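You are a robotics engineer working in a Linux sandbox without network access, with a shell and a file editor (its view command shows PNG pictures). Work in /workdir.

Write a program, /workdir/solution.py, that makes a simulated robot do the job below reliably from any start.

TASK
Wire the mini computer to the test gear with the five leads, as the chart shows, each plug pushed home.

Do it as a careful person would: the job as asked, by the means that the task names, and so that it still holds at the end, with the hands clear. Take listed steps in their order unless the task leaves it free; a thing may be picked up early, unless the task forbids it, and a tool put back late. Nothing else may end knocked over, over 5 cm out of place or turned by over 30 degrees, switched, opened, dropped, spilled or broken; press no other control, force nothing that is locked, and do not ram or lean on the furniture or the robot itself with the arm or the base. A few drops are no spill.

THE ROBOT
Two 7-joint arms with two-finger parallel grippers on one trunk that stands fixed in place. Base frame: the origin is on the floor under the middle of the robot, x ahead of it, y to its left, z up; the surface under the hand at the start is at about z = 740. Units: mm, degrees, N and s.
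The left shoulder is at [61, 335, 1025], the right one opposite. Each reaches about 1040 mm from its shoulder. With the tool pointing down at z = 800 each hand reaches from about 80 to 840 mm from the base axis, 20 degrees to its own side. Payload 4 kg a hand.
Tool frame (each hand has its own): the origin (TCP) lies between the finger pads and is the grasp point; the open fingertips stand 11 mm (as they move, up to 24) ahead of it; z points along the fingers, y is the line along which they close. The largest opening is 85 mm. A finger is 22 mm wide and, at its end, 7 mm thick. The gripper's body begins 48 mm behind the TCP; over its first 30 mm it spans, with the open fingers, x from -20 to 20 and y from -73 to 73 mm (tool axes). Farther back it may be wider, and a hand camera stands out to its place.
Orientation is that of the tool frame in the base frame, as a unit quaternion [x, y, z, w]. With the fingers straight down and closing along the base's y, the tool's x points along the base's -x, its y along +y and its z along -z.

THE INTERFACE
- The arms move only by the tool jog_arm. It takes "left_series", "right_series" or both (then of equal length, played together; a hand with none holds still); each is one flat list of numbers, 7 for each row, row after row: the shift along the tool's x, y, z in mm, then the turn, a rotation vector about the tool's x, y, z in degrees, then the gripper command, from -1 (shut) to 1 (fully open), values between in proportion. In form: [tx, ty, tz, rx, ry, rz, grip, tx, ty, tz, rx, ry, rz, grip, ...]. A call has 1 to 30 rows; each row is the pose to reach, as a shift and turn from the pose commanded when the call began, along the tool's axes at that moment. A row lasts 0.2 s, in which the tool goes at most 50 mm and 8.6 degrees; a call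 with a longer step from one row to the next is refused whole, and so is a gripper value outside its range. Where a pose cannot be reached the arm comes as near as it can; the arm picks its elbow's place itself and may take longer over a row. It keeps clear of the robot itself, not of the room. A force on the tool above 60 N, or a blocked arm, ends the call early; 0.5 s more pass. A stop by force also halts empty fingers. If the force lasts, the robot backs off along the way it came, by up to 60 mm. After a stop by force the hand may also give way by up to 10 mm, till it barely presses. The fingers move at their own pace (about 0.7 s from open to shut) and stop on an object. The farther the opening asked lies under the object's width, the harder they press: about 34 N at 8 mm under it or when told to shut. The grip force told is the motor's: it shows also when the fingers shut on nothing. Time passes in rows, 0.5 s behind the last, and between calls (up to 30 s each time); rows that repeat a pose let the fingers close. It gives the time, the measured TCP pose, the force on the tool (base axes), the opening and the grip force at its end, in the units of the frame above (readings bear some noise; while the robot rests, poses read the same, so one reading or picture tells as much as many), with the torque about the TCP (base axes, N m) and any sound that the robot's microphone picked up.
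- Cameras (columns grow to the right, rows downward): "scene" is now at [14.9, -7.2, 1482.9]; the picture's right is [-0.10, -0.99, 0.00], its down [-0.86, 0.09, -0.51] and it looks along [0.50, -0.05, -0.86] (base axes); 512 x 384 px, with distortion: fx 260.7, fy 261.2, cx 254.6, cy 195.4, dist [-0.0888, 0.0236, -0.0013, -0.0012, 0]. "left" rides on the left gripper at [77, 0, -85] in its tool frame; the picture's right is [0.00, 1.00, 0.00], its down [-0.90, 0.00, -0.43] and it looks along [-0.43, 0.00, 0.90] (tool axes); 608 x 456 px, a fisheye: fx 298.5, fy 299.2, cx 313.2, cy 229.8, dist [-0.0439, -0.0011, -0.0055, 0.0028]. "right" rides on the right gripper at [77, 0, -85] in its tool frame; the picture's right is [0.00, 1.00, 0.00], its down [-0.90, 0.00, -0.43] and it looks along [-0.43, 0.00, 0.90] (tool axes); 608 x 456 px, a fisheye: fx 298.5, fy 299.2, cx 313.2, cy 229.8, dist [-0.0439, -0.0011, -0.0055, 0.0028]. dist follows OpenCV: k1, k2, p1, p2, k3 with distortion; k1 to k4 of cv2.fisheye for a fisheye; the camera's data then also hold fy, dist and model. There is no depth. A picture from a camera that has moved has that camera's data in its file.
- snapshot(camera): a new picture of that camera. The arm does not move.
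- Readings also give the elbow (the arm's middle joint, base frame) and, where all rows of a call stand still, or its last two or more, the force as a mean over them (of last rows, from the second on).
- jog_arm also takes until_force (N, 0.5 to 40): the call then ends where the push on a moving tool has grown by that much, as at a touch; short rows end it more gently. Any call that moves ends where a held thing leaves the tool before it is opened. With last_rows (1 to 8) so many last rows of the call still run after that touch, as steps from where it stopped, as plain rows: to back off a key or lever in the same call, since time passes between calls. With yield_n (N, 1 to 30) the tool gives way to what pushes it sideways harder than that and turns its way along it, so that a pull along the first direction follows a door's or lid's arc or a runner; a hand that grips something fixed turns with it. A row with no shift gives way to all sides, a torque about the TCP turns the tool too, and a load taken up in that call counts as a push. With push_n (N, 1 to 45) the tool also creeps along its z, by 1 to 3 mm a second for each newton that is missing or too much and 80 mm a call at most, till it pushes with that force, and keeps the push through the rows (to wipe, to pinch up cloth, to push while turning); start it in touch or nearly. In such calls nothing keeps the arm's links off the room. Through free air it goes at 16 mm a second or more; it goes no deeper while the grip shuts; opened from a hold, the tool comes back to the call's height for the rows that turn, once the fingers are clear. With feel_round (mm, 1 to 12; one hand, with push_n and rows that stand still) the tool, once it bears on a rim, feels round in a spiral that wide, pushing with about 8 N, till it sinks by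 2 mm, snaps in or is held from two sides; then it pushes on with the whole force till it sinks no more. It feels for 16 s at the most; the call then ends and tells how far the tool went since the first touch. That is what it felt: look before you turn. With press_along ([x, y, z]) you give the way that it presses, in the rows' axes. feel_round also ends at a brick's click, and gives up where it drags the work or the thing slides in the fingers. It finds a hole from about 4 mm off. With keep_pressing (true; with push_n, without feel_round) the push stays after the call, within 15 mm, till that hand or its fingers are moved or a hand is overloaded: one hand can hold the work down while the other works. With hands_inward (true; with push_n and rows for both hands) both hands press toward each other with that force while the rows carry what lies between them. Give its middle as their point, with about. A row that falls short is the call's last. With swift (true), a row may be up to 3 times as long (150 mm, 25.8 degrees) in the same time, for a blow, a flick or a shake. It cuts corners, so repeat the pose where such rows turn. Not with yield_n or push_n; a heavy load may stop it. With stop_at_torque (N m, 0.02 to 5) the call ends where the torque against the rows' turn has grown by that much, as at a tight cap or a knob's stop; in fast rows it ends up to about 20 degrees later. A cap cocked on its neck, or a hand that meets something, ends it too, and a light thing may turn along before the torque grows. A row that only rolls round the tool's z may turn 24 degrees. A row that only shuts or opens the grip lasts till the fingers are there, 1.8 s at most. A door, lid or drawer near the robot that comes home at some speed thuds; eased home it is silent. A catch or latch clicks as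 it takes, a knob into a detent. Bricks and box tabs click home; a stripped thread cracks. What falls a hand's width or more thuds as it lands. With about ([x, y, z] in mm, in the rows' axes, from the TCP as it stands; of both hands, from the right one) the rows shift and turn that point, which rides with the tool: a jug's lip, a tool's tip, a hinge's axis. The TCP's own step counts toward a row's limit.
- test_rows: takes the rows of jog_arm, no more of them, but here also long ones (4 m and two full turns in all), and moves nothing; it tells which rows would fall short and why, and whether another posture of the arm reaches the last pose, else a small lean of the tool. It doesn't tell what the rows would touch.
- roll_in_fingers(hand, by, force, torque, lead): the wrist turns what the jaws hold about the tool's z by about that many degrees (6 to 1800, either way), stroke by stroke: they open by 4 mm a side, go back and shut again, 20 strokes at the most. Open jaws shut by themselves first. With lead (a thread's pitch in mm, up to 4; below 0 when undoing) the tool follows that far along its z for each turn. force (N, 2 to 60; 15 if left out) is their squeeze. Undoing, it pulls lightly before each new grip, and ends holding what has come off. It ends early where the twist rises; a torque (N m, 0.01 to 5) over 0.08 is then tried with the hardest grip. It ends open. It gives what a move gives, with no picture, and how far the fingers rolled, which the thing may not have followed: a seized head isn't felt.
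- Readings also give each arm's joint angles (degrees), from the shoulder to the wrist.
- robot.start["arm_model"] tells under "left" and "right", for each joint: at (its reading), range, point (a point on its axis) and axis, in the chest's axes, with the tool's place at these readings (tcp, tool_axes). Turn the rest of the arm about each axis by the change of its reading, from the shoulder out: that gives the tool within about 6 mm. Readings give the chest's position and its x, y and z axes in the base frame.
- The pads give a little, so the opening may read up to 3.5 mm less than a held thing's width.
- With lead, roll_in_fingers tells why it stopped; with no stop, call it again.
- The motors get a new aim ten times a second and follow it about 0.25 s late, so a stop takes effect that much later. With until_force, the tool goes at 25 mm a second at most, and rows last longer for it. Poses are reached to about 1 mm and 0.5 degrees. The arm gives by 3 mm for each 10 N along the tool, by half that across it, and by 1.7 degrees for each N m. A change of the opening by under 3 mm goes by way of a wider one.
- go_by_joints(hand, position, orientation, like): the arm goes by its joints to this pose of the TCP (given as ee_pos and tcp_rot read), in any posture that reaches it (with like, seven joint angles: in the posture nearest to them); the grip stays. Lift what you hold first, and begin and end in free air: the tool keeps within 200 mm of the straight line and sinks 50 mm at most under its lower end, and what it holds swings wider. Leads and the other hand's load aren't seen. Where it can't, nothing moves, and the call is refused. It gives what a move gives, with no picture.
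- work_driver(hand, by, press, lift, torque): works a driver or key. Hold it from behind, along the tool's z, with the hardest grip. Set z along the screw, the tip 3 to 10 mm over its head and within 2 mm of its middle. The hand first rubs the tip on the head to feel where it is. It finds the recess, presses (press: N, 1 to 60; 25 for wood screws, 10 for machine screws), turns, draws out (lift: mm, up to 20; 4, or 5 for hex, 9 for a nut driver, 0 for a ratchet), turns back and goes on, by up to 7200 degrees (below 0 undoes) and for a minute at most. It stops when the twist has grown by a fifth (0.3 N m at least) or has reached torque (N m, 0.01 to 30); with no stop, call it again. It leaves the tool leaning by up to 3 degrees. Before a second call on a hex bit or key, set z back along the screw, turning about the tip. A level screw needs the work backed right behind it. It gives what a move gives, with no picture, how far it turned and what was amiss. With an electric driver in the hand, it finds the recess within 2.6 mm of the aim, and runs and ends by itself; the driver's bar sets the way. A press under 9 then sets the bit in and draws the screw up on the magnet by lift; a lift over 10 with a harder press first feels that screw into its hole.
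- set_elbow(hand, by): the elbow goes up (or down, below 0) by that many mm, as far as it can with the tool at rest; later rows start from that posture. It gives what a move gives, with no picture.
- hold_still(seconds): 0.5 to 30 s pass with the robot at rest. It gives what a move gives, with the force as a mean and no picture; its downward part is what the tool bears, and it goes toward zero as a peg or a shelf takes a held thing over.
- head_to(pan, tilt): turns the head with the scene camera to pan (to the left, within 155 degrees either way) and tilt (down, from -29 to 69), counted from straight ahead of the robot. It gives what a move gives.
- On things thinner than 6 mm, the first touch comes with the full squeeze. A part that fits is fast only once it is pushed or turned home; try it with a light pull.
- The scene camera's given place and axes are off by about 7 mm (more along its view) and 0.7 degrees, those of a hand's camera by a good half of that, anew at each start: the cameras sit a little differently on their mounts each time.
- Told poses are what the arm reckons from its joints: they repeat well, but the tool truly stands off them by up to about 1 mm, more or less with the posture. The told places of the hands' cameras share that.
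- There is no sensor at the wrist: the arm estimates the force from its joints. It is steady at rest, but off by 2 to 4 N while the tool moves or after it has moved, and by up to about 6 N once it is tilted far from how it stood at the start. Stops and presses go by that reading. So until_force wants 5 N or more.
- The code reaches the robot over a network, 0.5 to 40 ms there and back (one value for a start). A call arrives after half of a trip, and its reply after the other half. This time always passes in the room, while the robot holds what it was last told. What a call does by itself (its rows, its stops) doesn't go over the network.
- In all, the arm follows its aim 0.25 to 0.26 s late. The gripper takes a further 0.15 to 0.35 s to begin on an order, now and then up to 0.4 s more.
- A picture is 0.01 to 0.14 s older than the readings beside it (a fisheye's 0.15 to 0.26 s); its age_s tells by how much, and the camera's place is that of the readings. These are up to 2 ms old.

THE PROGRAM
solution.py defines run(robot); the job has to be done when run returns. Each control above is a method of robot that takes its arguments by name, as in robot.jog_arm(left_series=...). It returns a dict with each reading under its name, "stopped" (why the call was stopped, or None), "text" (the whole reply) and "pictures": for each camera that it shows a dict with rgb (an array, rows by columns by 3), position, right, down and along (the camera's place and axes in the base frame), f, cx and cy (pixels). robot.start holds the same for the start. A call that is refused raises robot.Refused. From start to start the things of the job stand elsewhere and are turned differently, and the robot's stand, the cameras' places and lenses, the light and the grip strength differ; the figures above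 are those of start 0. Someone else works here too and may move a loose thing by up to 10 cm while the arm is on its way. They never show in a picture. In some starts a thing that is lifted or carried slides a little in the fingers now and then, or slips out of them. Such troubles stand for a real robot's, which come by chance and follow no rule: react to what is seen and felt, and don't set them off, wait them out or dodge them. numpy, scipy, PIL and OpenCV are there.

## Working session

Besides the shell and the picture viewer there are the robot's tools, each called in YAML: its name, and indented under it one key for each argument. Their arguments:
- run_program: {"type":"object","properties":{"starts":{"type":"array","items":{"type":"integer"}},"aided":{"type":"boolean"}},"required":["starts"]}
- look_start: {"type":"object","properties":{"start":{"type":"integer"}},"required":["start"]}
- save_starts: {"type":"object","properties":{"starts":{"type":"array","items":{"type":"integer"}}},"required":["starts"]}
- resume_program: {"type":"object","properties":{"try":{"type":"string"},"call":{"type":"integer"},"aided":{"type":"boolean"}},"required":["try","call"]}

Start 0 reads:
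time_s: 0.0
left_ee_pos: [443.9, 118.3, 1036.0]
left_tcp_rot: [0.0, 1.0, 0.0, 0.0]
left_wrist_force: [0.0, 0.0, 0.0]
left_moment: [0.0, 0.0, 0.0]
left_width: 85.0
left_gripper_force: 0.0
left_joint angles: [5.8, 22.0, -33.5, 84.9, 12.2, 76.7, 139.9]
left_elbow: [214.0, 320.9, 1416.0]
right_ee_pos: [470.0, -273.5, 1012.6]
right_tcp_rot: [0.0, 1.0, 0.0, 0.001]
right_wrist_force: [0.0, 0.0, 0.0]
right_moment: [0.0, 0.0, 0.0]
right_width: 85.0
right_gripper_force: 0.0
right_joint angles: [-37.5, 34.3, -74.2, 92.1, 33.5, 79.5, 139.5]
right_elbow: [238.0, -479.0, 1376.0]
chest position: [0.0, 0.0, 1024.8]
chest axes: [[1.0, 0.0004, 0.0], [-0.0004, 1.0, 0.0], [0.0, 0.0, 1.0]]
head pan, tilt: [-5.9, 59.6]
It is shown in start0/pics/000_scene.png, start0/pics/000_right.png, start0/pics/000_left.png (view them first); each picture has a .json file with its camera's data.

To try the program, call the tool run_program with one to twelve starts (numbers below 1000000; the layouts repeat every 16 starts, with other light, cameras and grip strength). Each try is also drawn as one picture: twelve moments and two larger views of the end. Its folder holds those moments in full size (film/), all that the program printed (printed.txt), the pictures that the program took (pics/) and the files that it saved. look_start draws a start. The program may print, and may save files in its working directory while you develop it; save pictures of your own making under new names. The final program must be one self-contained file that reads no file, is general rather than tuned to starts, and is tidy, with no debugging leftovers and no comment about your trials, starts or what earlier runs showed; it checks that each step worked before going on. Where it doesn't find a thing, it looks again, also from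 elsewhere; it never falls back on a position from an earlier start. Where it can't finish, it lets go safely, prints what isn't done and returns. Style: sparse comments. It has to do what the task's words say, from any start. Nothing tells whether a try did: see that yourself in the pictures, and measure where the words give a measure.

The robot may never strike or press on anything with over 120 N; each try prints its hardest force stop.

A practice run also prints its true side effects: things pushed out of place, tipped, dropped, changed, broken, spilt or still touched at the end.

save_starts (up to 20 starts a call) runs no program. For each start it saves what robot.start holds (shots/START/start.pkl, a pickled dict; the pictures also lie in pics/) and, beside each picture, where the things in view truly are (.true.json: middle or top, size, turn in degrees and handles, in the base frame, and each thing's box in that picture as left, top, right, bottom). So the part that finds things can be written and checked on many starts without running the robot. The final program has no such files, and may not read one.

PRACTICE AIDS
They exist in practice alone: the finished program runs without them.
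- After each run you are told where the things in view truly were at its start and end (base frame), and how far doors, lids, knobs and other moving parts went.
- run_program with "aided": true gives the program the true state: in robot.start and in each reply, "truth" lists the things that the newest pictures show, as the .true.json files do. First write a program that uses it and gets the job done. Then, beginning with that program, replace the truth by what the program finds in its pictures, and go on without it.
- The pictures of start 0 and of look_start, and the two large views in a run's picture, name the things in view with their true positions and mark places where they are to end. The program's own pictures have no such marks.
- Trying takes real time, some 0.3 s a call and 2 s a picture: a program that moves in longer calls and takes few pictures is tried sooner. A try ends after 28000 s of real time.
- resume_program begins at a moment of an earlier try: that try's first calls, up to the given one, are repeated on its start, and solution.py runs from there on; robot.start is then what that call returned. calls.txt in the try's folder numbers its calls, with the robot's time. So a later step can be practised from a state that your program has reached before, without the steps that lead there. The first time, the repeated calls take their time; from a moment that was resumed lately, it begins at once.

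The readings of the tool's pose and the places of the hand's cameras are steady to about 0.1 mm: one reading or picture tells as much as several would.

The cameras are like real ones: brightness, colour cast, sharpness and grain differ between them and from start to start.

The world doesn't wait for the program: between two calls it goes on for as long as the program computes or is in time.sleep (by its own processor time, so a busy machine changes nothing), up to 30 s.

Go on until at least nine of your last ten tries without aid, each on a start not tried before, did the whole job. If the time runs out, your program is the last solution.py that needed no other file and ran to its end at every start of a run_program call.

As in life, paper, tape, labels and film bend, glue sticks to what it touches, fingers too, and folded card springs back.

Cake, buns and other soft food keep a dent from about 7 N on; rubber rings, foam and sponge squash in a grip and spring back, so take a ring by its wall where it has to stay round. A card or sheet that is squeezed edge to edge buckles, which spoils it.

```bash
cd /workdir && ls -laR . | head -50 && cat start0/pics/*.json; nproc; free -g; python3 -V; pip list 2>/dev/null
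```

```text
.:
total 16
drwxr-xr-x  4 agent agent 4096 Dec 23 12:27 .
drwxr-xr-x 22 root  root  4096 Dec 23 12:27 ..
drwxr-xr-x  2 agent agent 4096 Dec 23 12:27 pics
drwxr-xr-x  3 agent agent 4096 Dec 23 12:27 start0

./pics:
total 8
drwxr-xr-x 2 agent agent 4096 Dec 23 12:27 .
drwxr-xr-x 4 agent agent 4096 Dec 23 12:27 ..

./start0:
total 12
drwxr-xr-x 3 agent agent 4096 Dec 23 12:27 .
drwxr-xr-x 4 agent agent 4096 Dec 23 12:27 ..
drwxr-xr-x 2 agent agent 4096 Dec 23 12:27 pics

./start0/pics:
total 1144
drwxr-xr-x 2 agent agent   4096 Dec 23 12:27 .
drwxr-xr-x 3 agent agent   4096 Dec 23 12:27 ..
-rw-r--r-- 1 agent agent    272 Jan  1  1970 000_left.json
-rw-r--r-- 1 agent agent 400366 Jan  1  1970 000_left.png
-rw-r--r-- 1 agent agent    274 Jan  1  1970 000_right.json
-rw-r--r-- 1 agent agent 421963 Jan  1  1970 000_right.png
-rw-r--r-- 1 agent agent    274 Jan  1  1970 000_scene.json
-rw-r--r-- 1 agent agent 321228 Jan  1  1970 000_scene.png
{"position": [366.6, 117.6, 1119.1], "right": [0.002, 1.0, -0.0006], "down": [0.9036, -0.0015, 0.4285], "along": [0.4285, -0.0014, -0.9036], "f": 298.5, "cx": 313.2, "cy": 229.8, "fy": 299.2, "dist": [-0.0439, -0.0011, -0.0055, 0.0028], "model": "fisheye", "age_s": 0.234}{"position": [393.9, -273.5, 1097.9], "right": [0.0011, 1.0, -0.0002], "down": [0.9029, -0.0009, 0.4298], "along": [0.4298, -0.0007, -0.9029], "f": 298.5, "cx": 313.2, "cy": 229.8, "fy": 299.2, "dist": [-0.0439, -0.0011, -0.0055, 0.0028], "model": "fisheye", "age_s": 0.223}{"position": [14.9, -7.2, 1482.9], "right": [-0.1019, -0.9948, 0.0], "down": [-0.8577, 0.0878, -0.5066], "along": [0.504, -0.0516, -0.8622], "f": 260.7, "cx": 254.6, "cy": 195.4, "fy": 261.2, "dist": [-0.0888, 0.0236, -0.0013, -0.0012, 0], "model": "radial", "age_s": 0.024}2
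               total        used        free      shared  buff/cache   available
Mem:               3           0           3           0           0           3
Swap:              0           0           0
Python 3.13.15
```

View /workdir/start0/pics/000_scene.png

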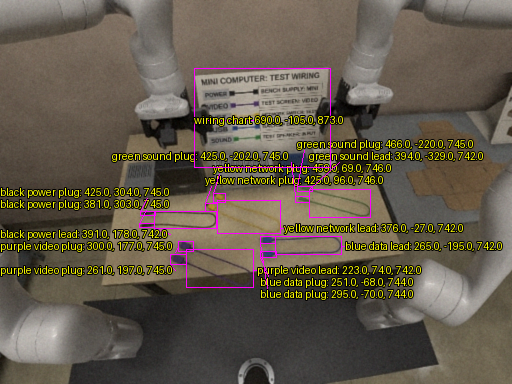

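View /workdir/start0/pics/000_right.png

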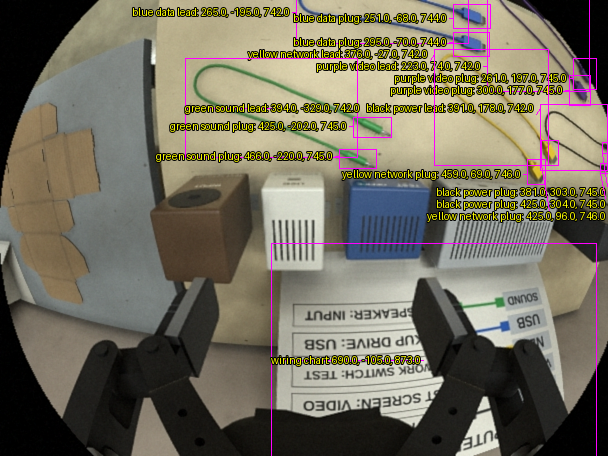

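View /workdir/start0/pics/000_left.png

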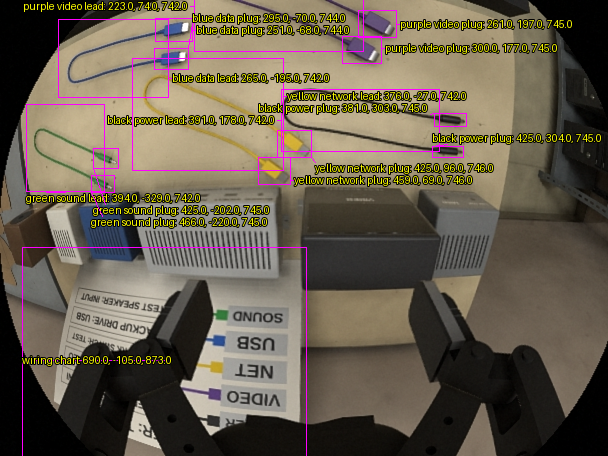

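save_starts:
  starts: [0,1,2,3,4,5,6,7,8,9,10,11,12,13,14,15]

```text
shots/0: start.pkl, pics/000_scene.true.json, pics/000_right.true.json, pics/000_left.true.json
shots/1: start.pkl, pics/000_scene.true.json, pics/000_right.true.json, pics/000_left.true.json
shots/2: start.pkl, pics/000_scene.true.json, pics/000_right.true.json, pics/000_left.true.json
shots/3: start.pkl, pics/000_scene.true.json, pics/000_right.true.json, pics/000_left.true.json
shots/4: start.pkl, pics/000_scene.true.json, pics/000_right.true.json, pics/000_left.true.json
shots/5: start.pkl, pics/000_scene.true.json, pics/000_right.true.json, pics/000_left.true.json
shots/6: start.pkl, pics/000_scene.true.json, pics/000_right.true.json, pics/000_left.true.json
shots/7: start.pkl, pics/000_scene.true.json, pics/000_right.true.json, pics/000_left.true.json
shots/8: start.pkl, pics/000_scene.true.json, pics/000_right.true.json, pics/000_left.true.json
shots/9: start.pkl, pics/000_scene.true.json, pics/000_right.true.json, pics/000_left.true.json
shots/10: start.pkl, pics/000_scene.true.json, pics/000_right.true.json, pics/000_left.true.json
shots/11: start.pkl, pics/000_scene.true.json, pics/000_right.true.json, pics/000_left.true.json
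shots/12: start.pkl, pics/000_scene.true.json, pics/000_right.true.json, pics/000_left.true.json
shots/13: start.pkl, pics/000_scene.true.json, pics/000_right.true.json, pics/000_left.true.json
shots/14: start.pkl, pics/000_scene.true.json, pics/000_right.true.json, pics/000_left.true.json
shots/15: start.pkl, pics/000_scene.true.json, pics/000_right.true.json, pics/000_left.true.json
```

```bash
cd /workdir && ls -R shots/0; cat shots/0/pics/000_scene.true.json; echo; python3 -c "
import pickle
s=pickle.load(open('shots/0/start.pkl','rb'))
for k,v in s.items():
    if k=='pictures':
        for c,p in v.items(): print(c,{a:(b if a!='rgb' else b.shape) for a,b in p.items()})
    else: print(k,repr(v))
"
```

```text
shots/0:
pics
start.pkl

shots/0/pics:
000_left.json
000_left.png
000_left.true.json
000_right.json
000_right.png
000_right.true.json
000_scene.json
000_scene.png
000_scene.true.json
{"time_s": 0.0, "things": [{"name": "black power lead", "centre": [391.0, 178.0, 742.0], "corners": [[362.0, 92.0, 742.0], [393.0, 86.0, 742.0], [425.0, 282.0, 745.0], [381.0, 282.0, 745.0]], "top_z": 745.0, "box": [154, 211, 216, 228]}, {"name": "black power plug", "centre": [381.0, 303.0, 745.0], "size": [11.0, 11.0, 46.0], "yaw": 1.0, "tilt": 90, "foot_top_z": [740.0, 751.0], "box": [139, 223, 154, 227]}, {"name": "black power plug", "centre": [425.0, 304.0, 745.0], "size": [11.0, 11.0, 46.0], "yaw": 1.0, "tilt": 90, "foot_top_z": [740.0, 751.0], "box": [140, 211, 155, 215]}, {"name": "purple video lead", "centre": [223.0, 74.0, 742.0], "corners": [[169.0, 1.0, 739.0], [197.0, -13.0, 742.0], [290.0, 157.0, 745.0], [251.0, 177.0, 745.0]], "top_z": 745.0, "box": [186, 249, 253, 287]}, {"name": "purple video plug", "centre": [261.0, 197.0, 745.0], "size": [21.0, 11.0, 48.0], "yaw":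 -27.0, "tilt": 90, "foot_top_z": [740.0, 751.0], "box": [170, 254, 186, 264]}, {"name": "purple video plug", "centre": [300.0, 177.0, 745.0], "size": [21.0, 11.0, 48.0], "yaw": -27.0, "tilt": 90, "foot_top_z": [740.0, 751.0], "box": [178, 241, 193, 251]}, {"name": "yellow network lead", "centre": [376.0, -27.0, 742.0], "corners": [[318.0, -98.0, 742.0], [348.0, -115.0, 742.0], [447.0, 52.0, 746.0], [412.0, 79.0, 746.0]], "top_z": 746.0, "box": [217, 200, 280, 233]}, {"name": "yellow network plug", "centre": [425.0, 96.0, 746.0], "size": [15.0, 13.0, 46.0], "yaw": -38.0, "tilt": 90, "foot_top_z": [740.0, 753.0], "box": [205, 203, 217, 211]}, {"name": "yellow network plug", "centre": [459.0, 69.0, 746.0], "size": [15.0, 13.0, 46.0], "yaw": -38.0, "tilt": 90, "foot_top_z": [740.0, 753.0], "box": [213, 193, 225, 202]}, {"name": "blue data lead", "centre": [265.0, -195.0, 742.0], "corners": [[244.0, -284.0, 742.0], [274.0, -286.0, 742.0], [294.0, -91.0, 744.0], [250.0, -88.0, 744.0]], "top_z": 744.0, "box": [275, 236, 341, 254]}, {"name": "blue data plug", "centre": [251.0, -68.0, 744.0], "size": [17.0, 9.0, 46.0], "yaw": -4.0, "tilt": 90, "foot_top_z": [740.0, 749.0], "box": [260, 251, 276, 257]}, {"name": "blue data plug", "centre": [295.0, -70.0, 744.0], "size": [17.0, 9.0, 46.0], "yaw": -4.0, "tilt": 90, "foot_top_z": [740.0, 749.0], "box": [260, 236, 275, 243]}, {"name": "green sound lead", "centre": [394.0, -329.0, 742.0], "corners": [[344.0, -404.0, 742.0], [374.0, -418.0, 742.0], [457.0, -240.0, 745.0], [416.0, -223.0, 745.0]], "top_z": 745.0, "box": [309, 189, 370, 217]}, {"name": "green sound plug", "centre": [425.0, -202.0, 745.0], "size": [10.0, 10.0, 49.0], "yaw": -23.0, "tilt": 90, "foot_top_z": [740.0, 750.0], "box": [295, 196, 309, 202]}, {"name": "green sound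 plug", "centre": [466.0, -220.0, 745.0], "size": [10.0, 10.0, 49.0], "yaw": -23.0, "tilt": 90, "foot_top_z": [740.0, 750.0], "box": [297, 186, 312, 191]}, {"name": "wiring chart", "centre": [690.0, -105.0, 873.0], "size": [420.0, 193.0, 265.0], "yaw": -90.0, "tilt": 0, "foot_top_z": [740.0, 1005.0], "box": [194, 68, 330, 167]}]}
stopped None
text 'time_s: 0.0\nleft_ee_pos: [443.9, 118.3, 1036.0]\nleft_tcp_rot: [0.0, 1.0, 0.0, 0.0]\nleft_wrist_force: [0.0, 0.0, 0.0]\nleft_moment: [0.0, 0.0, 0.0]\nleft_width: 85.0\nleft_gripper_force: 0.0\nleft_joint angles: [5.8, 22.0, -33.5, 84.9, 12.2, 76.7, 139.9]\nleft_elbow: [214.0, 320.9, 1416.0]\nright_ee_pos: [470.0, -273.5, 1012.6]\nright_tcp_rot: [0.0, 1.0, 0.0, 0.001]\nright_wrist_force: [0.0, 0.0, 0.0]\nright_moment: [0.0, 0.0, 0.0]\nright_width: 85.0\nright_gripper_force: 0.0\nright_joint angles: [-37.5, 34.3, -74.2, 92.1, 33.5, 79.5, 139.5]\nright_elbow: [238.0, -479.0, 1376.0]\nchest position: [0.0, 0.0, 1024.8]\nchest axes: [[1.0, 0.0004, 0.0], [-0.0004, 1.0, 0.0], [0.0, 0.0, 1.0]]\nhead pan, tilt: [-5.9, 59.6]'
time_s 0.0
left_ee_pos [443.9, 118.3, 1036.0]
left_tcp_rot [0.0, 1.0, 0.0, 0.0]
left_wrist_force [0.0, 0.0, 0.0]
left_moment [0.0, 0.0, 0.0]
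left_width 85.0
left_gripper_force 0.0
left_joint angles [5.8, 22.0, -33.5, 84.9, 12.2, 76.7, 139.9]
left_elbow [214.0, 320.9, 1416.0]
right_ee_pos [470.0, -273.5, 1012.6]
right_tcp_rot [0.0, 1.0, 0.0, 0.001]
right_wrist_force [0.0, 0.0, 0.0]
right_moment [0.0, 0.0, 0.0]
right_width 85.0
right_gripper_force 0.0
right_joint angles [-37.5, 34.3, -74.2, 92.1, 33.5, 79.5, 139.5]
right_elbow [238.0, -479.0, 1376.0]
chest position [0.0, 0.0, 1024.8]
chest axes [[1.0, 0.0004, 0.0], [-0.0004, 1.0, 0.0], [0.0, 0.0, 1.0]]
head pan, tilt [-5.9, 59.6]
scene {'position': array([  14.9,   -7.2, 1482.9]), 'right': array([-0.1019, -0.9948,  0.    ]), 'down': array([-0.8577,  0.0878, -0.5066]), 'along': array([ 0.504 , -0.0516, -0.8622]), 'f': 260.7, 'cx': 254.6, 'cy': 195.4, 'fy': 261.2, 'dist': array([-0.0888,  0.0236, -0.0013, -0.0012,  0.    ]), 'model': 'radial', 'age_s': 0.024, 'rgb': (384, 512, 3)}
right {'position': array([ 393.9, -273.5, 1097.9]), 'right': array([ 1.1e-03,  1.0e+00, -2.0e-04]), 'down': array([ 9.029e-01, -9.000e-04,  4.298e-01]), 'along': array([ 4.298e-01, -7.000e-04, -9.029e-01]), 'f': 298.5, 'cx': 313.2, 'cy': 229.8, 'fy': 299.2, 'dist': array([-0.0439, -0.0011, -0.0055,  0.0028]), 'model': 'fisheye', 'age_s': 0.223, 'rgb': (456, 608, 3)}
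left {'position': array([ 366.6,  117.6, 1119.1]), 'right': array([ 2.e-03,  1.e+00, -6.e-04]), 'down': array([ 0.9036, -0.0015,  0.4285]), 'along': array([ 0.4285, -0.0014, -0.9036]), 'f': 298.5, 'cx': 313.2, 'cy': 229.8, 'fy': 299.2, 'dist': array([-0.0439, -0.0011, -0.0055,  0.0028]), 'model': 'fisheye', 'age_s': 0.234, 'rgb': (456, 608, 3)}
arm_model {'left': {'at': [5.8, 22.0, -33.49, 84.94, 12.22, 76.73, 139.9], 'range': [[-175.0, 175.0], [-126.0, 126.0], [-175.0, 175.0], [2.0, 145.0], [-175.0, 175.0], [-117.0, 117.0], [-175.0, 175.0]], 'point': [[60.0, 330.0, -128.4], [60.5, 335.3, 0.0], [139.6, 333.7, 195.1], [214.2, 320.8, 391.4], [365.5, 185.0, 344.9], [444.1, 118.3, 320.6], [443.9, 118.1, 153.1]], 'axis': [[0.0, 0.0, -1.0], [0.101, 0.9949, 0.0], [0.3727, -0.0378, 0.9272], [0.5932, 0.7781, -0.2067], [0.7436, -0.6279, -0.2295], [0.645, 0.7642, -0.0007], [-0.0005, -0.0005, -1.0]], 'slides': [False, False, False, False, False, False, False], 'tcp': [443.9, 118.0, 11.1], 'tool_axes': [[-1.0, 0.0012, 0.0005], [0.0012, 1.0, -0.0005], [-0.0005, -0.0005, -1.0]]}, 'right': {'at': [-37.49, 34.29, -74.25, 92.05, 33.51, 79.45, 139.45], 'range': [[-175.0, 175.0], [-126.0, 126.0], [-175.0, 175.0], [2.0, 145.0], [-175.0, 175.0], [-117.0, 117.0], [-175.0, 175.0]], 'point': [[60.0, -330.0, -128.4], [56.7, -334.3, 0.0], [146.9, -411.5, 173.8], [237.9, -479.1, 351.1], [390.7, -341.5, 316.5], [469.8, -273.7, 297.2], [469.8, -273.6, 129.7]], 'axis': [[0.0, 0.0, 1.0], [0.6087, 0.7934, 0.0], [-0.447, 0.3429, -0.8262], [-0.4657, 0.6994, 0.5422], [-0.7473, -0.639, 0.1824], [-0.65, 0.7599, -0.0007], [-0.0009, 0.0001, 1.0]], 'slides': [False, False, False, False, False, False, False], 'tcp': [469.9, -273.6, -12.3], 'tool_axes': [[-1.0, 0.0001, -0.0009], [0.0001, 1.0, -0.0001], [0.0009, -0.0001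, -1.0]]}}
```

```bash
cd /workdir && mkdir -p dev view && cat > dev/mont.py <<'E'
import sys,cv2,numpy as np
def mont(files,cols,out,scale=1.0,crop=None,rot=False):
    ims=[]
    for f in files:
        im=cv2.imread(f) if isinstance(f,str) else f
        if crop: im=im[crop[1]:crop[3],crop[0]:crop[2]]
        if rot: im=im[::-1,::-1].copy()
        if scale!=1: im=cv2.resize(im,None,fx=scale,fy=scale,interpolation=cv2.INTER_CUBIC if scale>1 else cv2.INTER_AREA)
        ims.append(im)
    h=max(i.shape[0] for i in ims);w=max(i.shape[1] for i in ims)
    rows=(len(ims)+cols-1)//cols
    M=np.zeros((rows*h,cols*w,3),np.uint8)
    for k,i in enumerate(ims):
        M[k//cols*h:k//cols*h+i.shape[0],k%cols*w:k%cols*w+i.shape[1]]=i
    cv2.imwrite(out,M)
E
python3 -c "
import sys;sys.path.insert(0,'dev')
from mont import mont
mont([f'shots/{i}/pics/000_scene.png' for i in range(0,4)],2,'view/a.png',2.4,(60,30,460,330))
mont([f'shots/{i}/pics/000_scene.png' for i in range(0,16)],4,'view/b.png',1)
"
```

```text
(no output)
```

View /workdir/view/a.png

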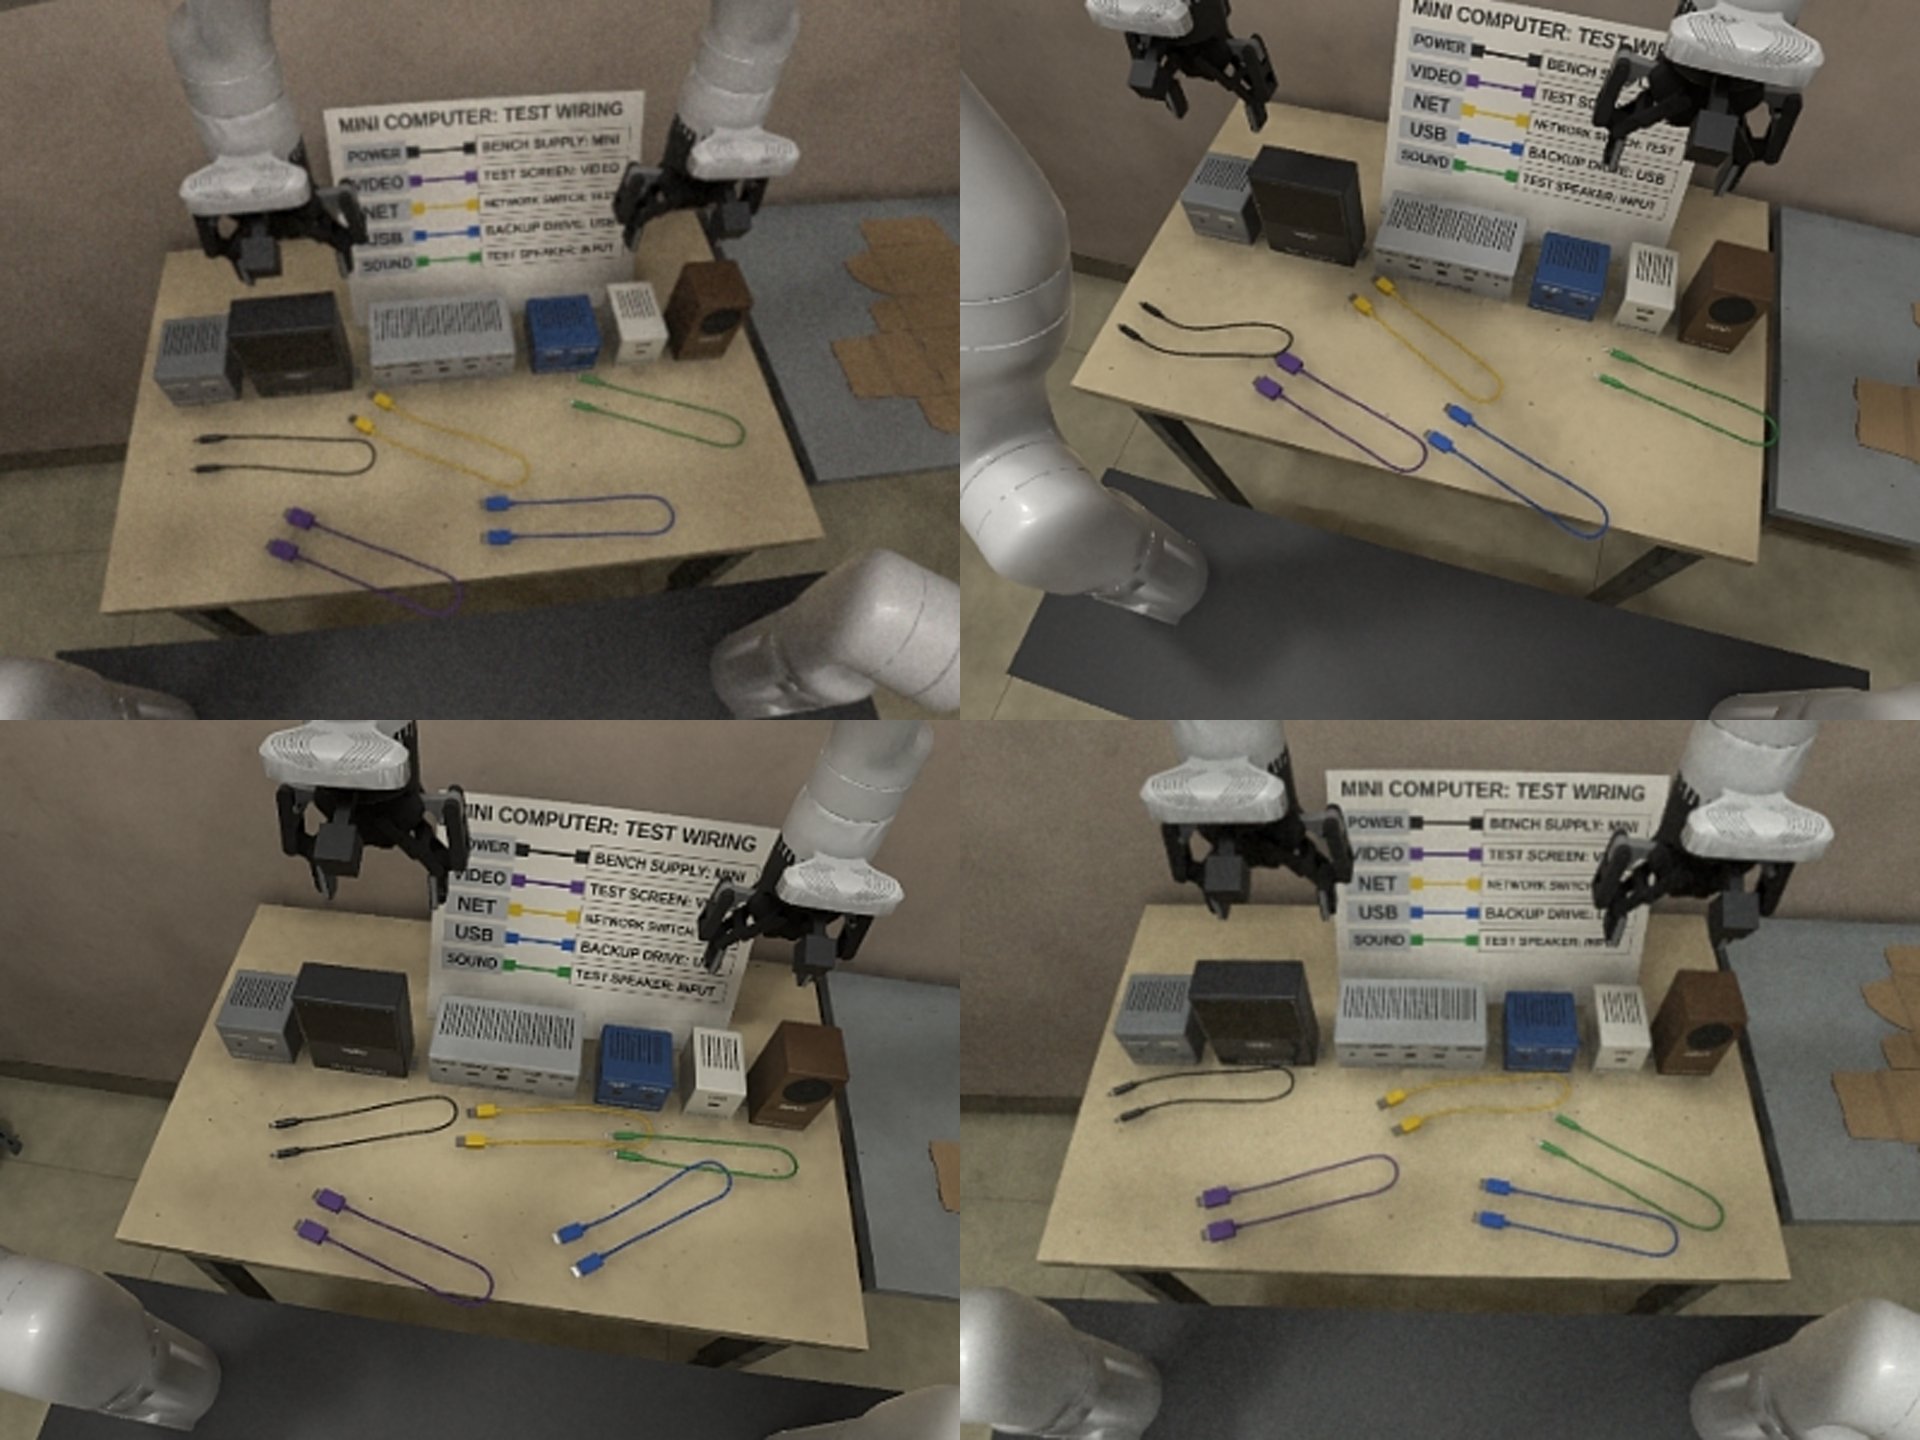

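View /workdir/view/b.png

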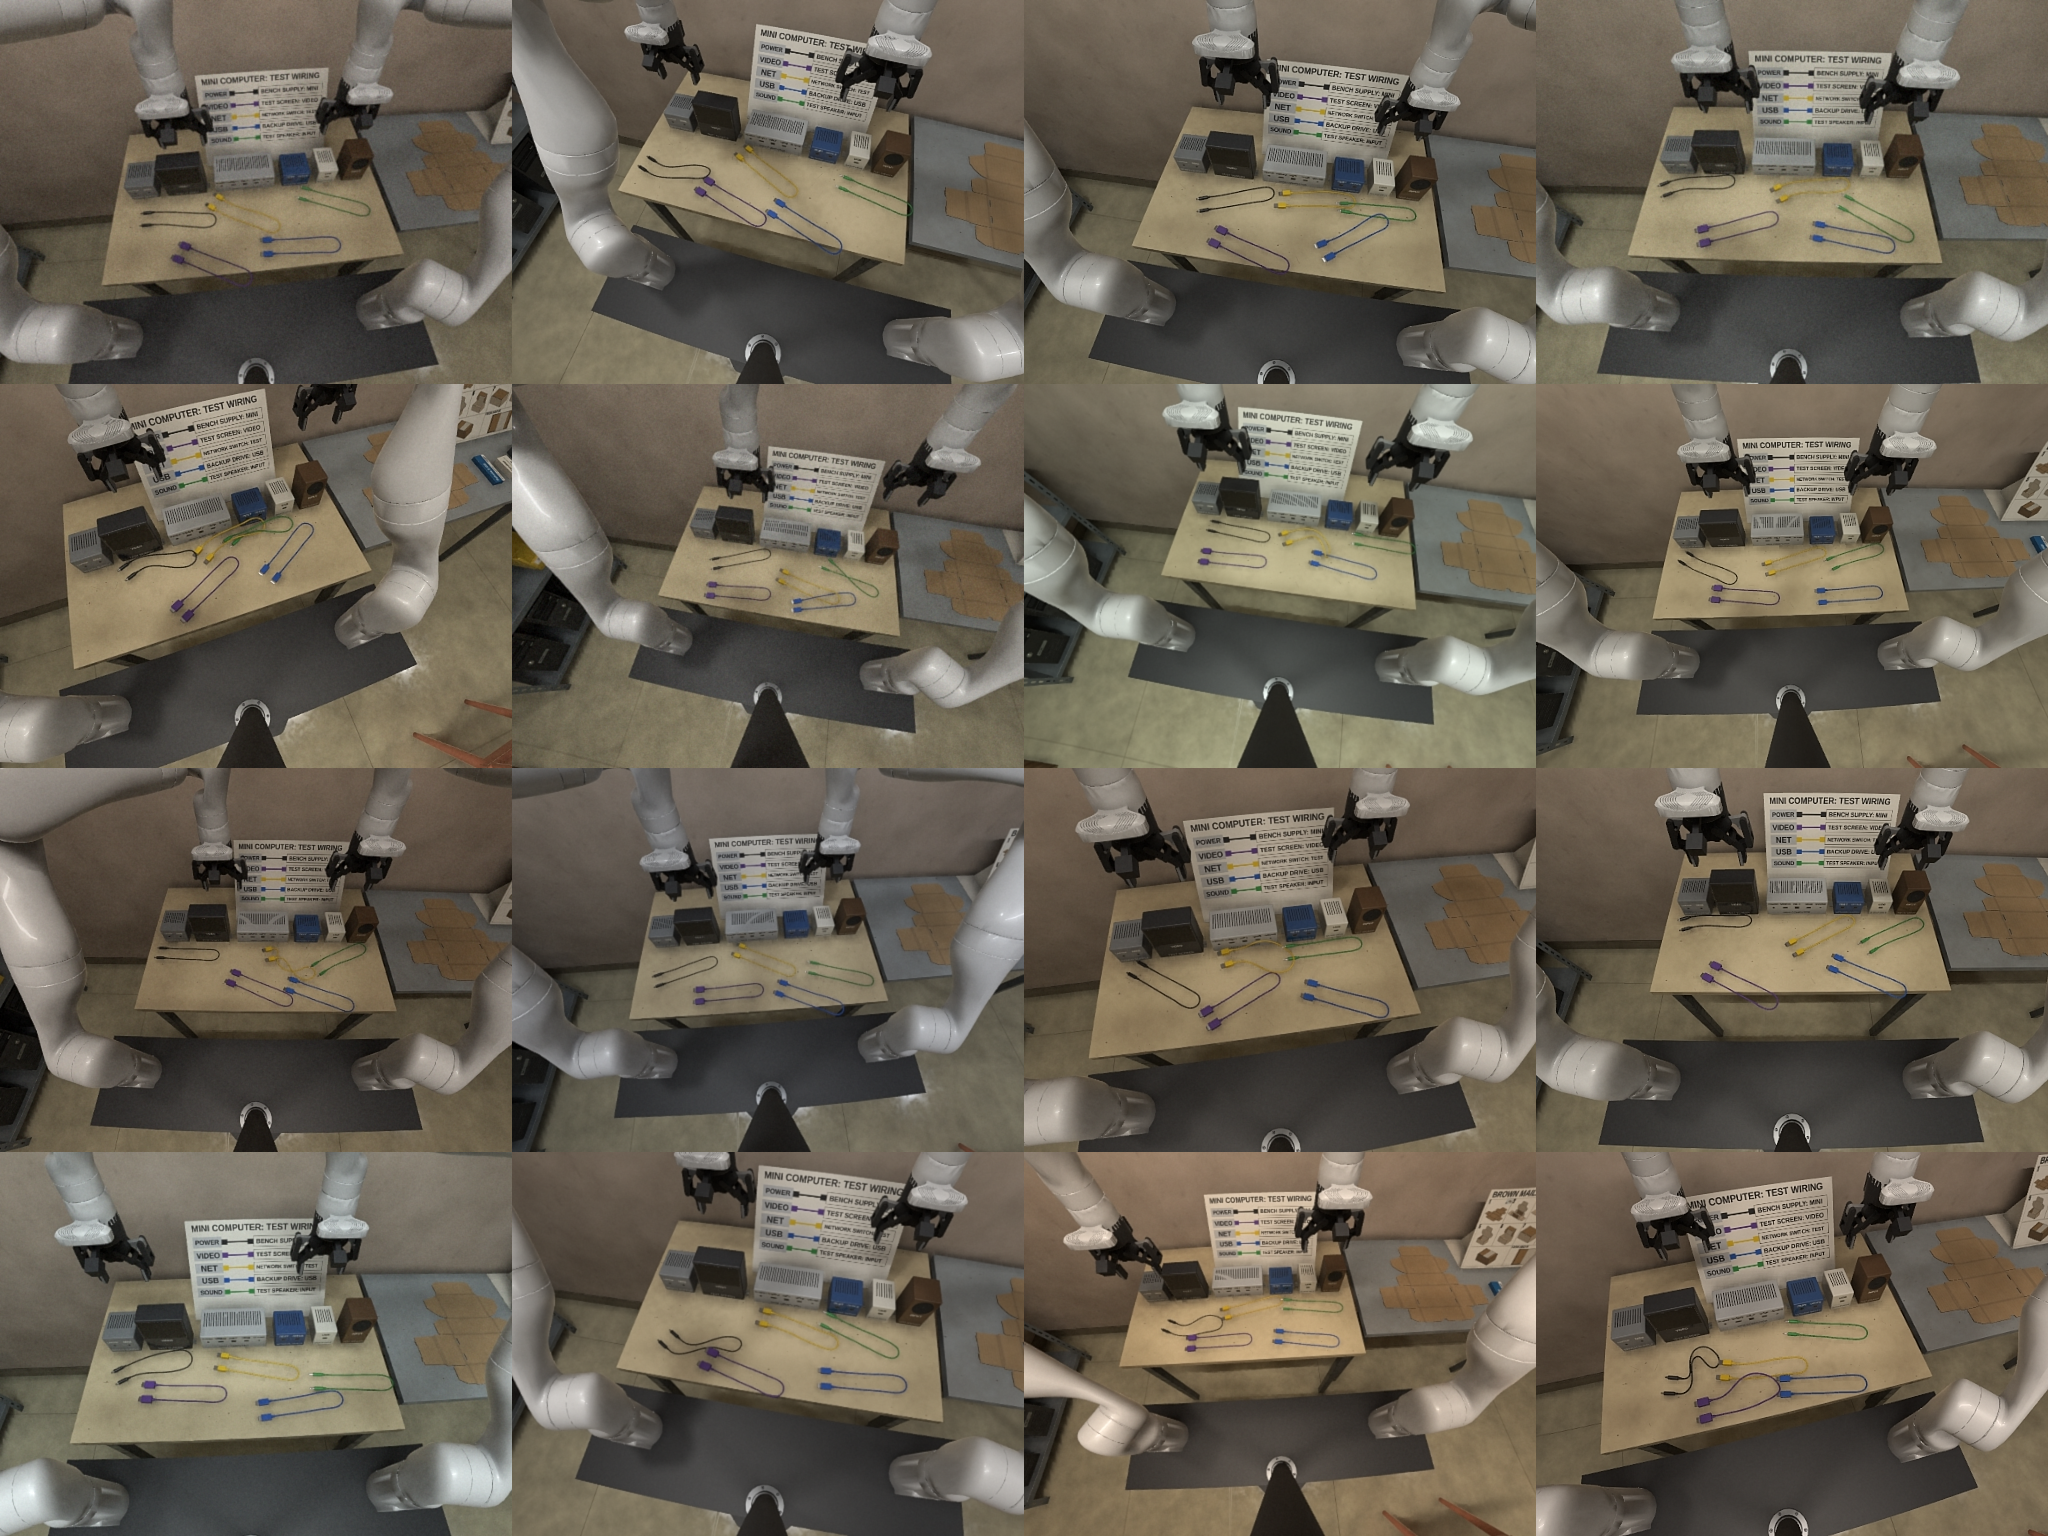

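```bash
cd /workdir && python3 -c "
import pickle,json
for i in range(16):
    s=pickle.load(open(f'shots/{i}/start.pkl','rb'))
    t=json.load(open(f'shots/{i}/pics/000_scene.true.json'))
    print(i,'L',s['left_ee_pos'],'R',s['right_ee_pos'],'chest',s['chest position'],s['chest axes'][0],'head',s['head pan, tilt'],'f',s['pictures']['scene']['f'],s['pictures']['left']['f'],s['pictures']['right']['f'])
    print('   ',' | '.join(f\"{x['name'][:3]} {x['centre'][0]:.0f},{x['centre'][1]:.0f},{x['centre'][2]:.0f} y{x['yaw']:.0f} t{x['tilt']}\" for x in t['things'] if 'lead' not in x['name']))
    if i==0: print(set(x['name'] for x in t['things']))
"
```

```text
0 L [443.9, 118.3, 1036.0] R [470.0, -273.5, 1012.6] chest [0.0, 0.0, 1024.8] [1.0, 0.0004, 0.0] head [-5.9, 59.6] f 260.7 298.5 298.5
    bla 381,303,745 y1 t90 | bla 425,304,745 y1 t90 | pur 261,197,745 y-27 t90 | pur 300,177,745 y-27 t90 | yel 425,96,746 y-38 t90 | yel 459,69,746 y-38 t90 | blu 251,-68,744 y-4 t90 | blu 295,-70,744 y-4 t90 | gre 425,-202,745 y-23 t90 | gre 466,-220,745 y-23 t90 | wir 690,-105,873 y-90 t0
{'yellow network plug', 'purple video plug', 'blue data plug', 'wiring chart', 'green sound plug', 'blue data lead', 'black power plug', 'purple video lead', 'green sound lead', 'black power lead', 'yellow network lead'}
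1 L [500.9, 376.6, 1013.8] R [452.7, -80.3, 1096.0] chest [0.0, 0.0, 1024.7] [1.0, 0.0, 0.0] head [14.9, 63.2] f 265.9 298.5 298.5
    bla 348,524,745 y-17 t90 | bla 390,511,745 y-17 t90 | pur 318,305,745 y-17 t90 | pur 360,292,745 y-17 t90 | yel 473,228,746 y-28 t90 | yel 512,207,746 y-28 t90 | blu 305,72,744 y-20 t90 | blu 347,57,744 y-20 t90 | gre 447,-119,745 y-11 t90 | gre 490,-127,745 y-11 t90 | wir 740,45,873 y-90 t0
2 L [436.8, 144.3, 1109.9] R [499.0, -215.7, 1009.9] chest [-0.2, -0.1, 1024.8] [1.0, 0.0004, 0.0] head [8.5, 60.0] f 271.4 298.5 298.5
    bla 349,287,745 y21 t90 | bla 390,302,745 y20 t90 | pur 250,228,745 y-16 t90 | pur 293,216,745 y-16 t90 | yel 400,55,746 y9 t90 | yel 446,48,746 y14 t90 | blu 261,-103,744 y37 t90 | blu 296,-77,744 y31 t90 | gre 410,-139,745 y-2 t90 | gre 438,-135,746 y6 t87 | wir 686,-59,873 y-90 t0
3 L [437.2, 142.7, 1077.9] R [414.5, -199.9, 1077.8] chest [0.1, 0.0, 1024.8] [1.0, 0.0, 0.0] head [1.4, 61.6] f 273.3 298.5 298.5
    bla 403,394,745 y27 t90 | bla 442,413,745 y27 t90 | pur 250,247,745 y18 t90 | pur 292,260,745 y18 t90 | yel 396,29,746 y29 t90 | yel 434,51,746 y29 t90 | blu 272,-74,744 y-11 t90 | blu 315,-83,744 y-11 t90 | gre 370,-149,745 y-30 t90 | gre 408,-171,745 y-30 t90 | wir 692,-74,873 y-89 t0
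4 L [453.4, 76.9, 1060.5] R [522.6, -376.7, 1035.7] chest [0.1, 0.1, 1024.8] [1.0, 0.0004, 0.0] head [-18.6, 67.1] f 267.0 298.5 298.5
    bla 423,220,745 y24 t90 | bla 463,238,745 y24 t90 | pur 249,86,745 y29 t90 | pur 288,108,745 y29 t90 | yel 403,-20,746 y36 t90 | yel 439,7,746 y38 t90 | blu 278,-191,744 y34 t90 | blu 314,-167,744 y34 t90 | gre 431,-110,745 y27 t90 | gre 449,-88,747 y25 t97 | wir 690,-105,873 y-90 t0
5 L [437.0, 142.9, 1054.3] R [473.2, -268.3, 1087.4] chest [0.2, -0.2, 1024.7] [1.0, 0.0004, 0.0] head [10.5, 66.3] f 212.2 298.5 298.5
    bla 353,276,745 y23 t90 | bla 393,293,745 y23 t90 | pur 238,268,745 y6 t90 | pur 282,272,745 y6 t90 | yel 340,18,746 y-17 t90 | yel 382,9,746 y-18 t90 | blu 240,-56,744 y15 t90 | blu 273,-52,745 y22 t87 | gre 425,-140,745 y165 t90 | gre 463,-165,745 y139 t91 | wir 690,-73,873 y-90 t0
6 L [414.7, 199.3, 1092.3] R [420.4, -187.5, 1099.0] chest [-0.1, -0.0, 1024.8] [1.0, 0.0004, 0.0] head [7.7, 67.5] f 224.3 298.5 298.5
    bla 456,331,745 y-5 t90 | bla 500,327,745 y-5 t90 | pur 325,324,745 y2 t90 | pur 369,325,745 y2 t90 | yel 445,35,746 y29 t90 | yel 483,56,746 y29 t90 | blu 375,-68,744 y-8 t90 | blu 419,-76,745 y-7 t87 | gre 478,-220,745 y-2 t90 | gre 522,-221,745 y-2 t90 | wir 739,53,873 y-91 t0
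7 L [438.0, 141.1, 1065.4] R [411.7, -206.0, 1089.8] chest [-0.1, -0.0, 1024.8] [1.0, 0.0, 0.0] head [-1.3, 66.2] f 217.5 298.5 298.5
    bla 417,395,745 y-33 t90 | bla 454,371,745 y-33 t90 | pur 266,251,745 y-6 t90 | pur 310,246,745 y-6 t90 | yel 363,56,746 y18 t90 | yel 405,70,746 y18 t90 | blu 246,-122,744 y3 t90 | blu 290,-120,744 y3 t90 | gre 376,-180,745 y23 t90 | gre 416,-163,745 y23 t90 | wir 690,-55,873 y-90 t0
8 L [532.9, 101.5, 1021.3] R [486.6, -242.3, 1070.9] chest [0.0, 0.0, 1024.7] [1.0, 0.0004, 0.0] head [0.3, 59.7] f 232.1 298.5 298.5
    bla 457,368,745 y-2 t90 | bla 501,367,745 y-2 t90 | pur 355,92,745 y-22 t90 | pur 396,75,745 y-22 t90 | yel 454,-52,747 y14 t89 | yel 496,-41,746 y14 t90 | blu 328,-114,744 y-21 t90 | blu 370,-130,744 y-21 t90 | gre 397,-236,745 y36 t90 | gre 433,-210,745 y36 t91 | wir 735,-122,873 y-90 t0
9 L [428.5, 166.7, 1063.3] R [507.9, -193.9, 1014.8] chest [0.2, -0.0, 1024.8] [1.0, 0.0004, 0.0] head [-4.0, 63.4] f 227.3 298.5 298.5
    bla 322,374,745 y18 t90 | bla 363,387,745 y18 t90 | pur 251,223,745 y2 t90 | pur 295,224,745 y2 t90 | yel 422,94,746 y-28 t90 | yel 461,73,746 y-28 t90 | blu 259,-52,744 y-25 t90 | blu 299,-71,744 y-25 t90 | gre 328,-174,745 y-18 t90 | gre 370,-188,745 y-18 t90 | wir 690,-54,873 y-91 t0
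10 L [429.2, 164.2, 1104.8] R [489.6, -236.8, 1056.9] chest [-0.0, -0.1, 1024.9] [1.0, 0.0004, 0.0] head [-7.9, 61.5] f 287.2 298.5 298.5
    bla 432,370,745 y-36 t90 | bla 467,345,745 y-36 t90 | pur 255,133,745 y27 t90 | pur 294,153,745 y27 t90 | yel 430,86,746 y11 t90 | yel 473,95,746 y11 t90 | blu 296,-128,744 y-25 t90 | blu 336,-146,744 y-25 t90 | gre 424,-100,745 y1 t90 | gre 468,-99,745 y2 t91 | wir 690,-55,873 y-90 t0
11 L [437.5, 143.0, 1108.3] R [482.7, -249.8, 1054.8] chest [0.0, -0.2, 1024.6] [1.0, 0.0004, 0.0] head [0.1, 62.1] f 274.3 298.5 298.5
    bla 524,346,745 y18 t90 | bla 566,359,745 y18 t90 | pur 348,248,745 y-27 t90 | pur 387,228,745 y-27 t90 | yel 433,-25,746 y31 t90 | yel 470,-3,746 y31 t90 | blu 375,-127,744 y-26 t90 | blu 414,-146,744 y-26 t90 | gre 438,-256,745 y32 t90 | gre 475,-232,745 y32 t90 | wir 788,-129,873 y-90 t0
12 L [482.5, 249.6, 1050.0] R [511.5, -185.0, 1026.9] chest [-0.1, -0.0, 1024.8] [1.0, 0.0, 0.0] head [-2.9, 58.1] f 280.0 298.5 298.5
    bla 381,355,745 y30 t90 | bla 419,377,745 y30 t90 | pur 322,276,745 y-3 t90 | pur 366,273,745 y-3 t90 | yel 409,69,746 y-12 t90 | yel 452,60,746 y-12 t90 | blu 258,-54,744 y7 t90 | blu 301,-49,744 y7 t90 | gre 335,-206,745 y-4 t90 | gre 379,-209,745 y-4 t90 | wir 690,-55,873 y-90 t0
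13 L [509.4, 189.6, 1044.6] R [506.4, -197.8, 1026.5] chest [0.1, 0.0, 1024.8] [1.0, 0.0, 0.0] head [10.3, 65.1] f 284.5 298.5 298.5
    bla 295,357,745 y-31 t90 | bla 333,334,745 y-31 t90 | pur 252,220,745 y-14 t90 | pur 295,209,745 y-14 t90 | yel 408,87,746 y-5 t90 | yel 452,83,746 y-5 t90 | blu 251,-112,744 y5 t90 | blu 295,-108,744 y5 t90 | gre 433,-90,745 y-19 t90 | gre 475,-105,745 y-19 t90 | wir 690,-55,873 y-90 t0
14 L [431.1, 331.6, 1056.7] R [440.2, -131.8, 1099.4] chest [-0.0, 0.1, 1024.8] [1.0, 0.0004, 0.0] head [-3.3, 65.9] f 223.5 298.5 298.5
    bla 439,411,745 y-25 t90 | bla 479,392,745 y-25 t90 | pur 359,302,745 y2 t90 | pur 403,304,745 y2 t90 | yel 482,174,746 y14 t90 | yel 524,185,746 y14 t90 | blu 368,-16,744 y-9 t90 | blu 411,-22,744 y-9 t90 | gre 509,-52,745 y-7 t90 | gre 553,-57,745 y-7 t91
15 L [535.1, 93.1, 1015.9] R [451.7, -302.7, 1039.2] chest [-0.0, -0.0, 1025.0] [1.0, 0.0004, 0.0] head [-13.5, 63.2] f 284.4 298.5 298.5
    bla 324,236,745 y-15 t90 | bla 367,222,745 y-17 t90 | pur 236,146,745 y2 t90 | pur 280,148,745 y2 t90 | yel 335,85,746 y-17 t90 | yel 377,72,747 y-17 t91 | blu 252,-66,744 y-11 t90 | blu 295,-74,744 y-11 t90 | gre 425,-124,745 y-17 t90 | gre 467,-137,745 y-17 t90 | wir 690,-105,873 y-90 t0
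```

look_start:
  start: 15

```text
time_s: 0.0
left_ee_pos: [535.1, 93.1, 1015.9]
left_tcp_rot: [-0.001, 1.0, 0.0, 0.0]
left_wrist_force: [0.0, 0.0, 0.0]
left_moment: [0.0, 0.0, 0.0]
left_width: 85.1
left_gripper_force: 0.0
left_joint angles: [10.5, 35.2, -30.4, 67.8, 17.2, 81.3, 141.2]
left_elbow: [296.8, 293.1, 1371.2]
right_ee_pos: [451.7, -302.7, 1039.2]
right_tcp_rot: [0.0, 1.0, 0.001, 0.001]
right_wrist_force: [0.0, 0.0, 0.0]
right_moment: [0.0, 0.0, 0.0]
right_width: 85.1
right_gripper_force: 0.1
right_joint angles: [-46.7, 38.0, -88.3, 92.2, 38.1, 87.1, 136.5]
right_elbow: [225.9, -523.0, 1359.9]
chest position: [-0.0, -0.0, 1025.0]
chest axes: [[1.0, 0.0004, 0.0], [-0.0004, 1.0, 0.0], [0.0, 0.0, 1.0]]
head pan, tilt: [-13.5, 63.2]
pictures: runs/002_start15/pics/000_scene.png, runs/002_start15/pics/000_right.png, runs/002_start15/pics/000_left.png
```

```bash
cd /workdir && python3 -c "
import sys;sys.path.insert(0,'dev')
from mont import mont
mont([f'shots/{i}/pics/000_{c}.png' for i in (2,4,15) for c in ('left','right')],2,'view/a.png',1.5,(0,100,608,456),rot=False)
mont([f'shots/{i}/pics/000_{c}.png' for i in (2,4,15) for c in ('left','right')],2,'view/a.png',1.5,(0,0,608,300),rot=True)
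"
```

```text
(no output)
```

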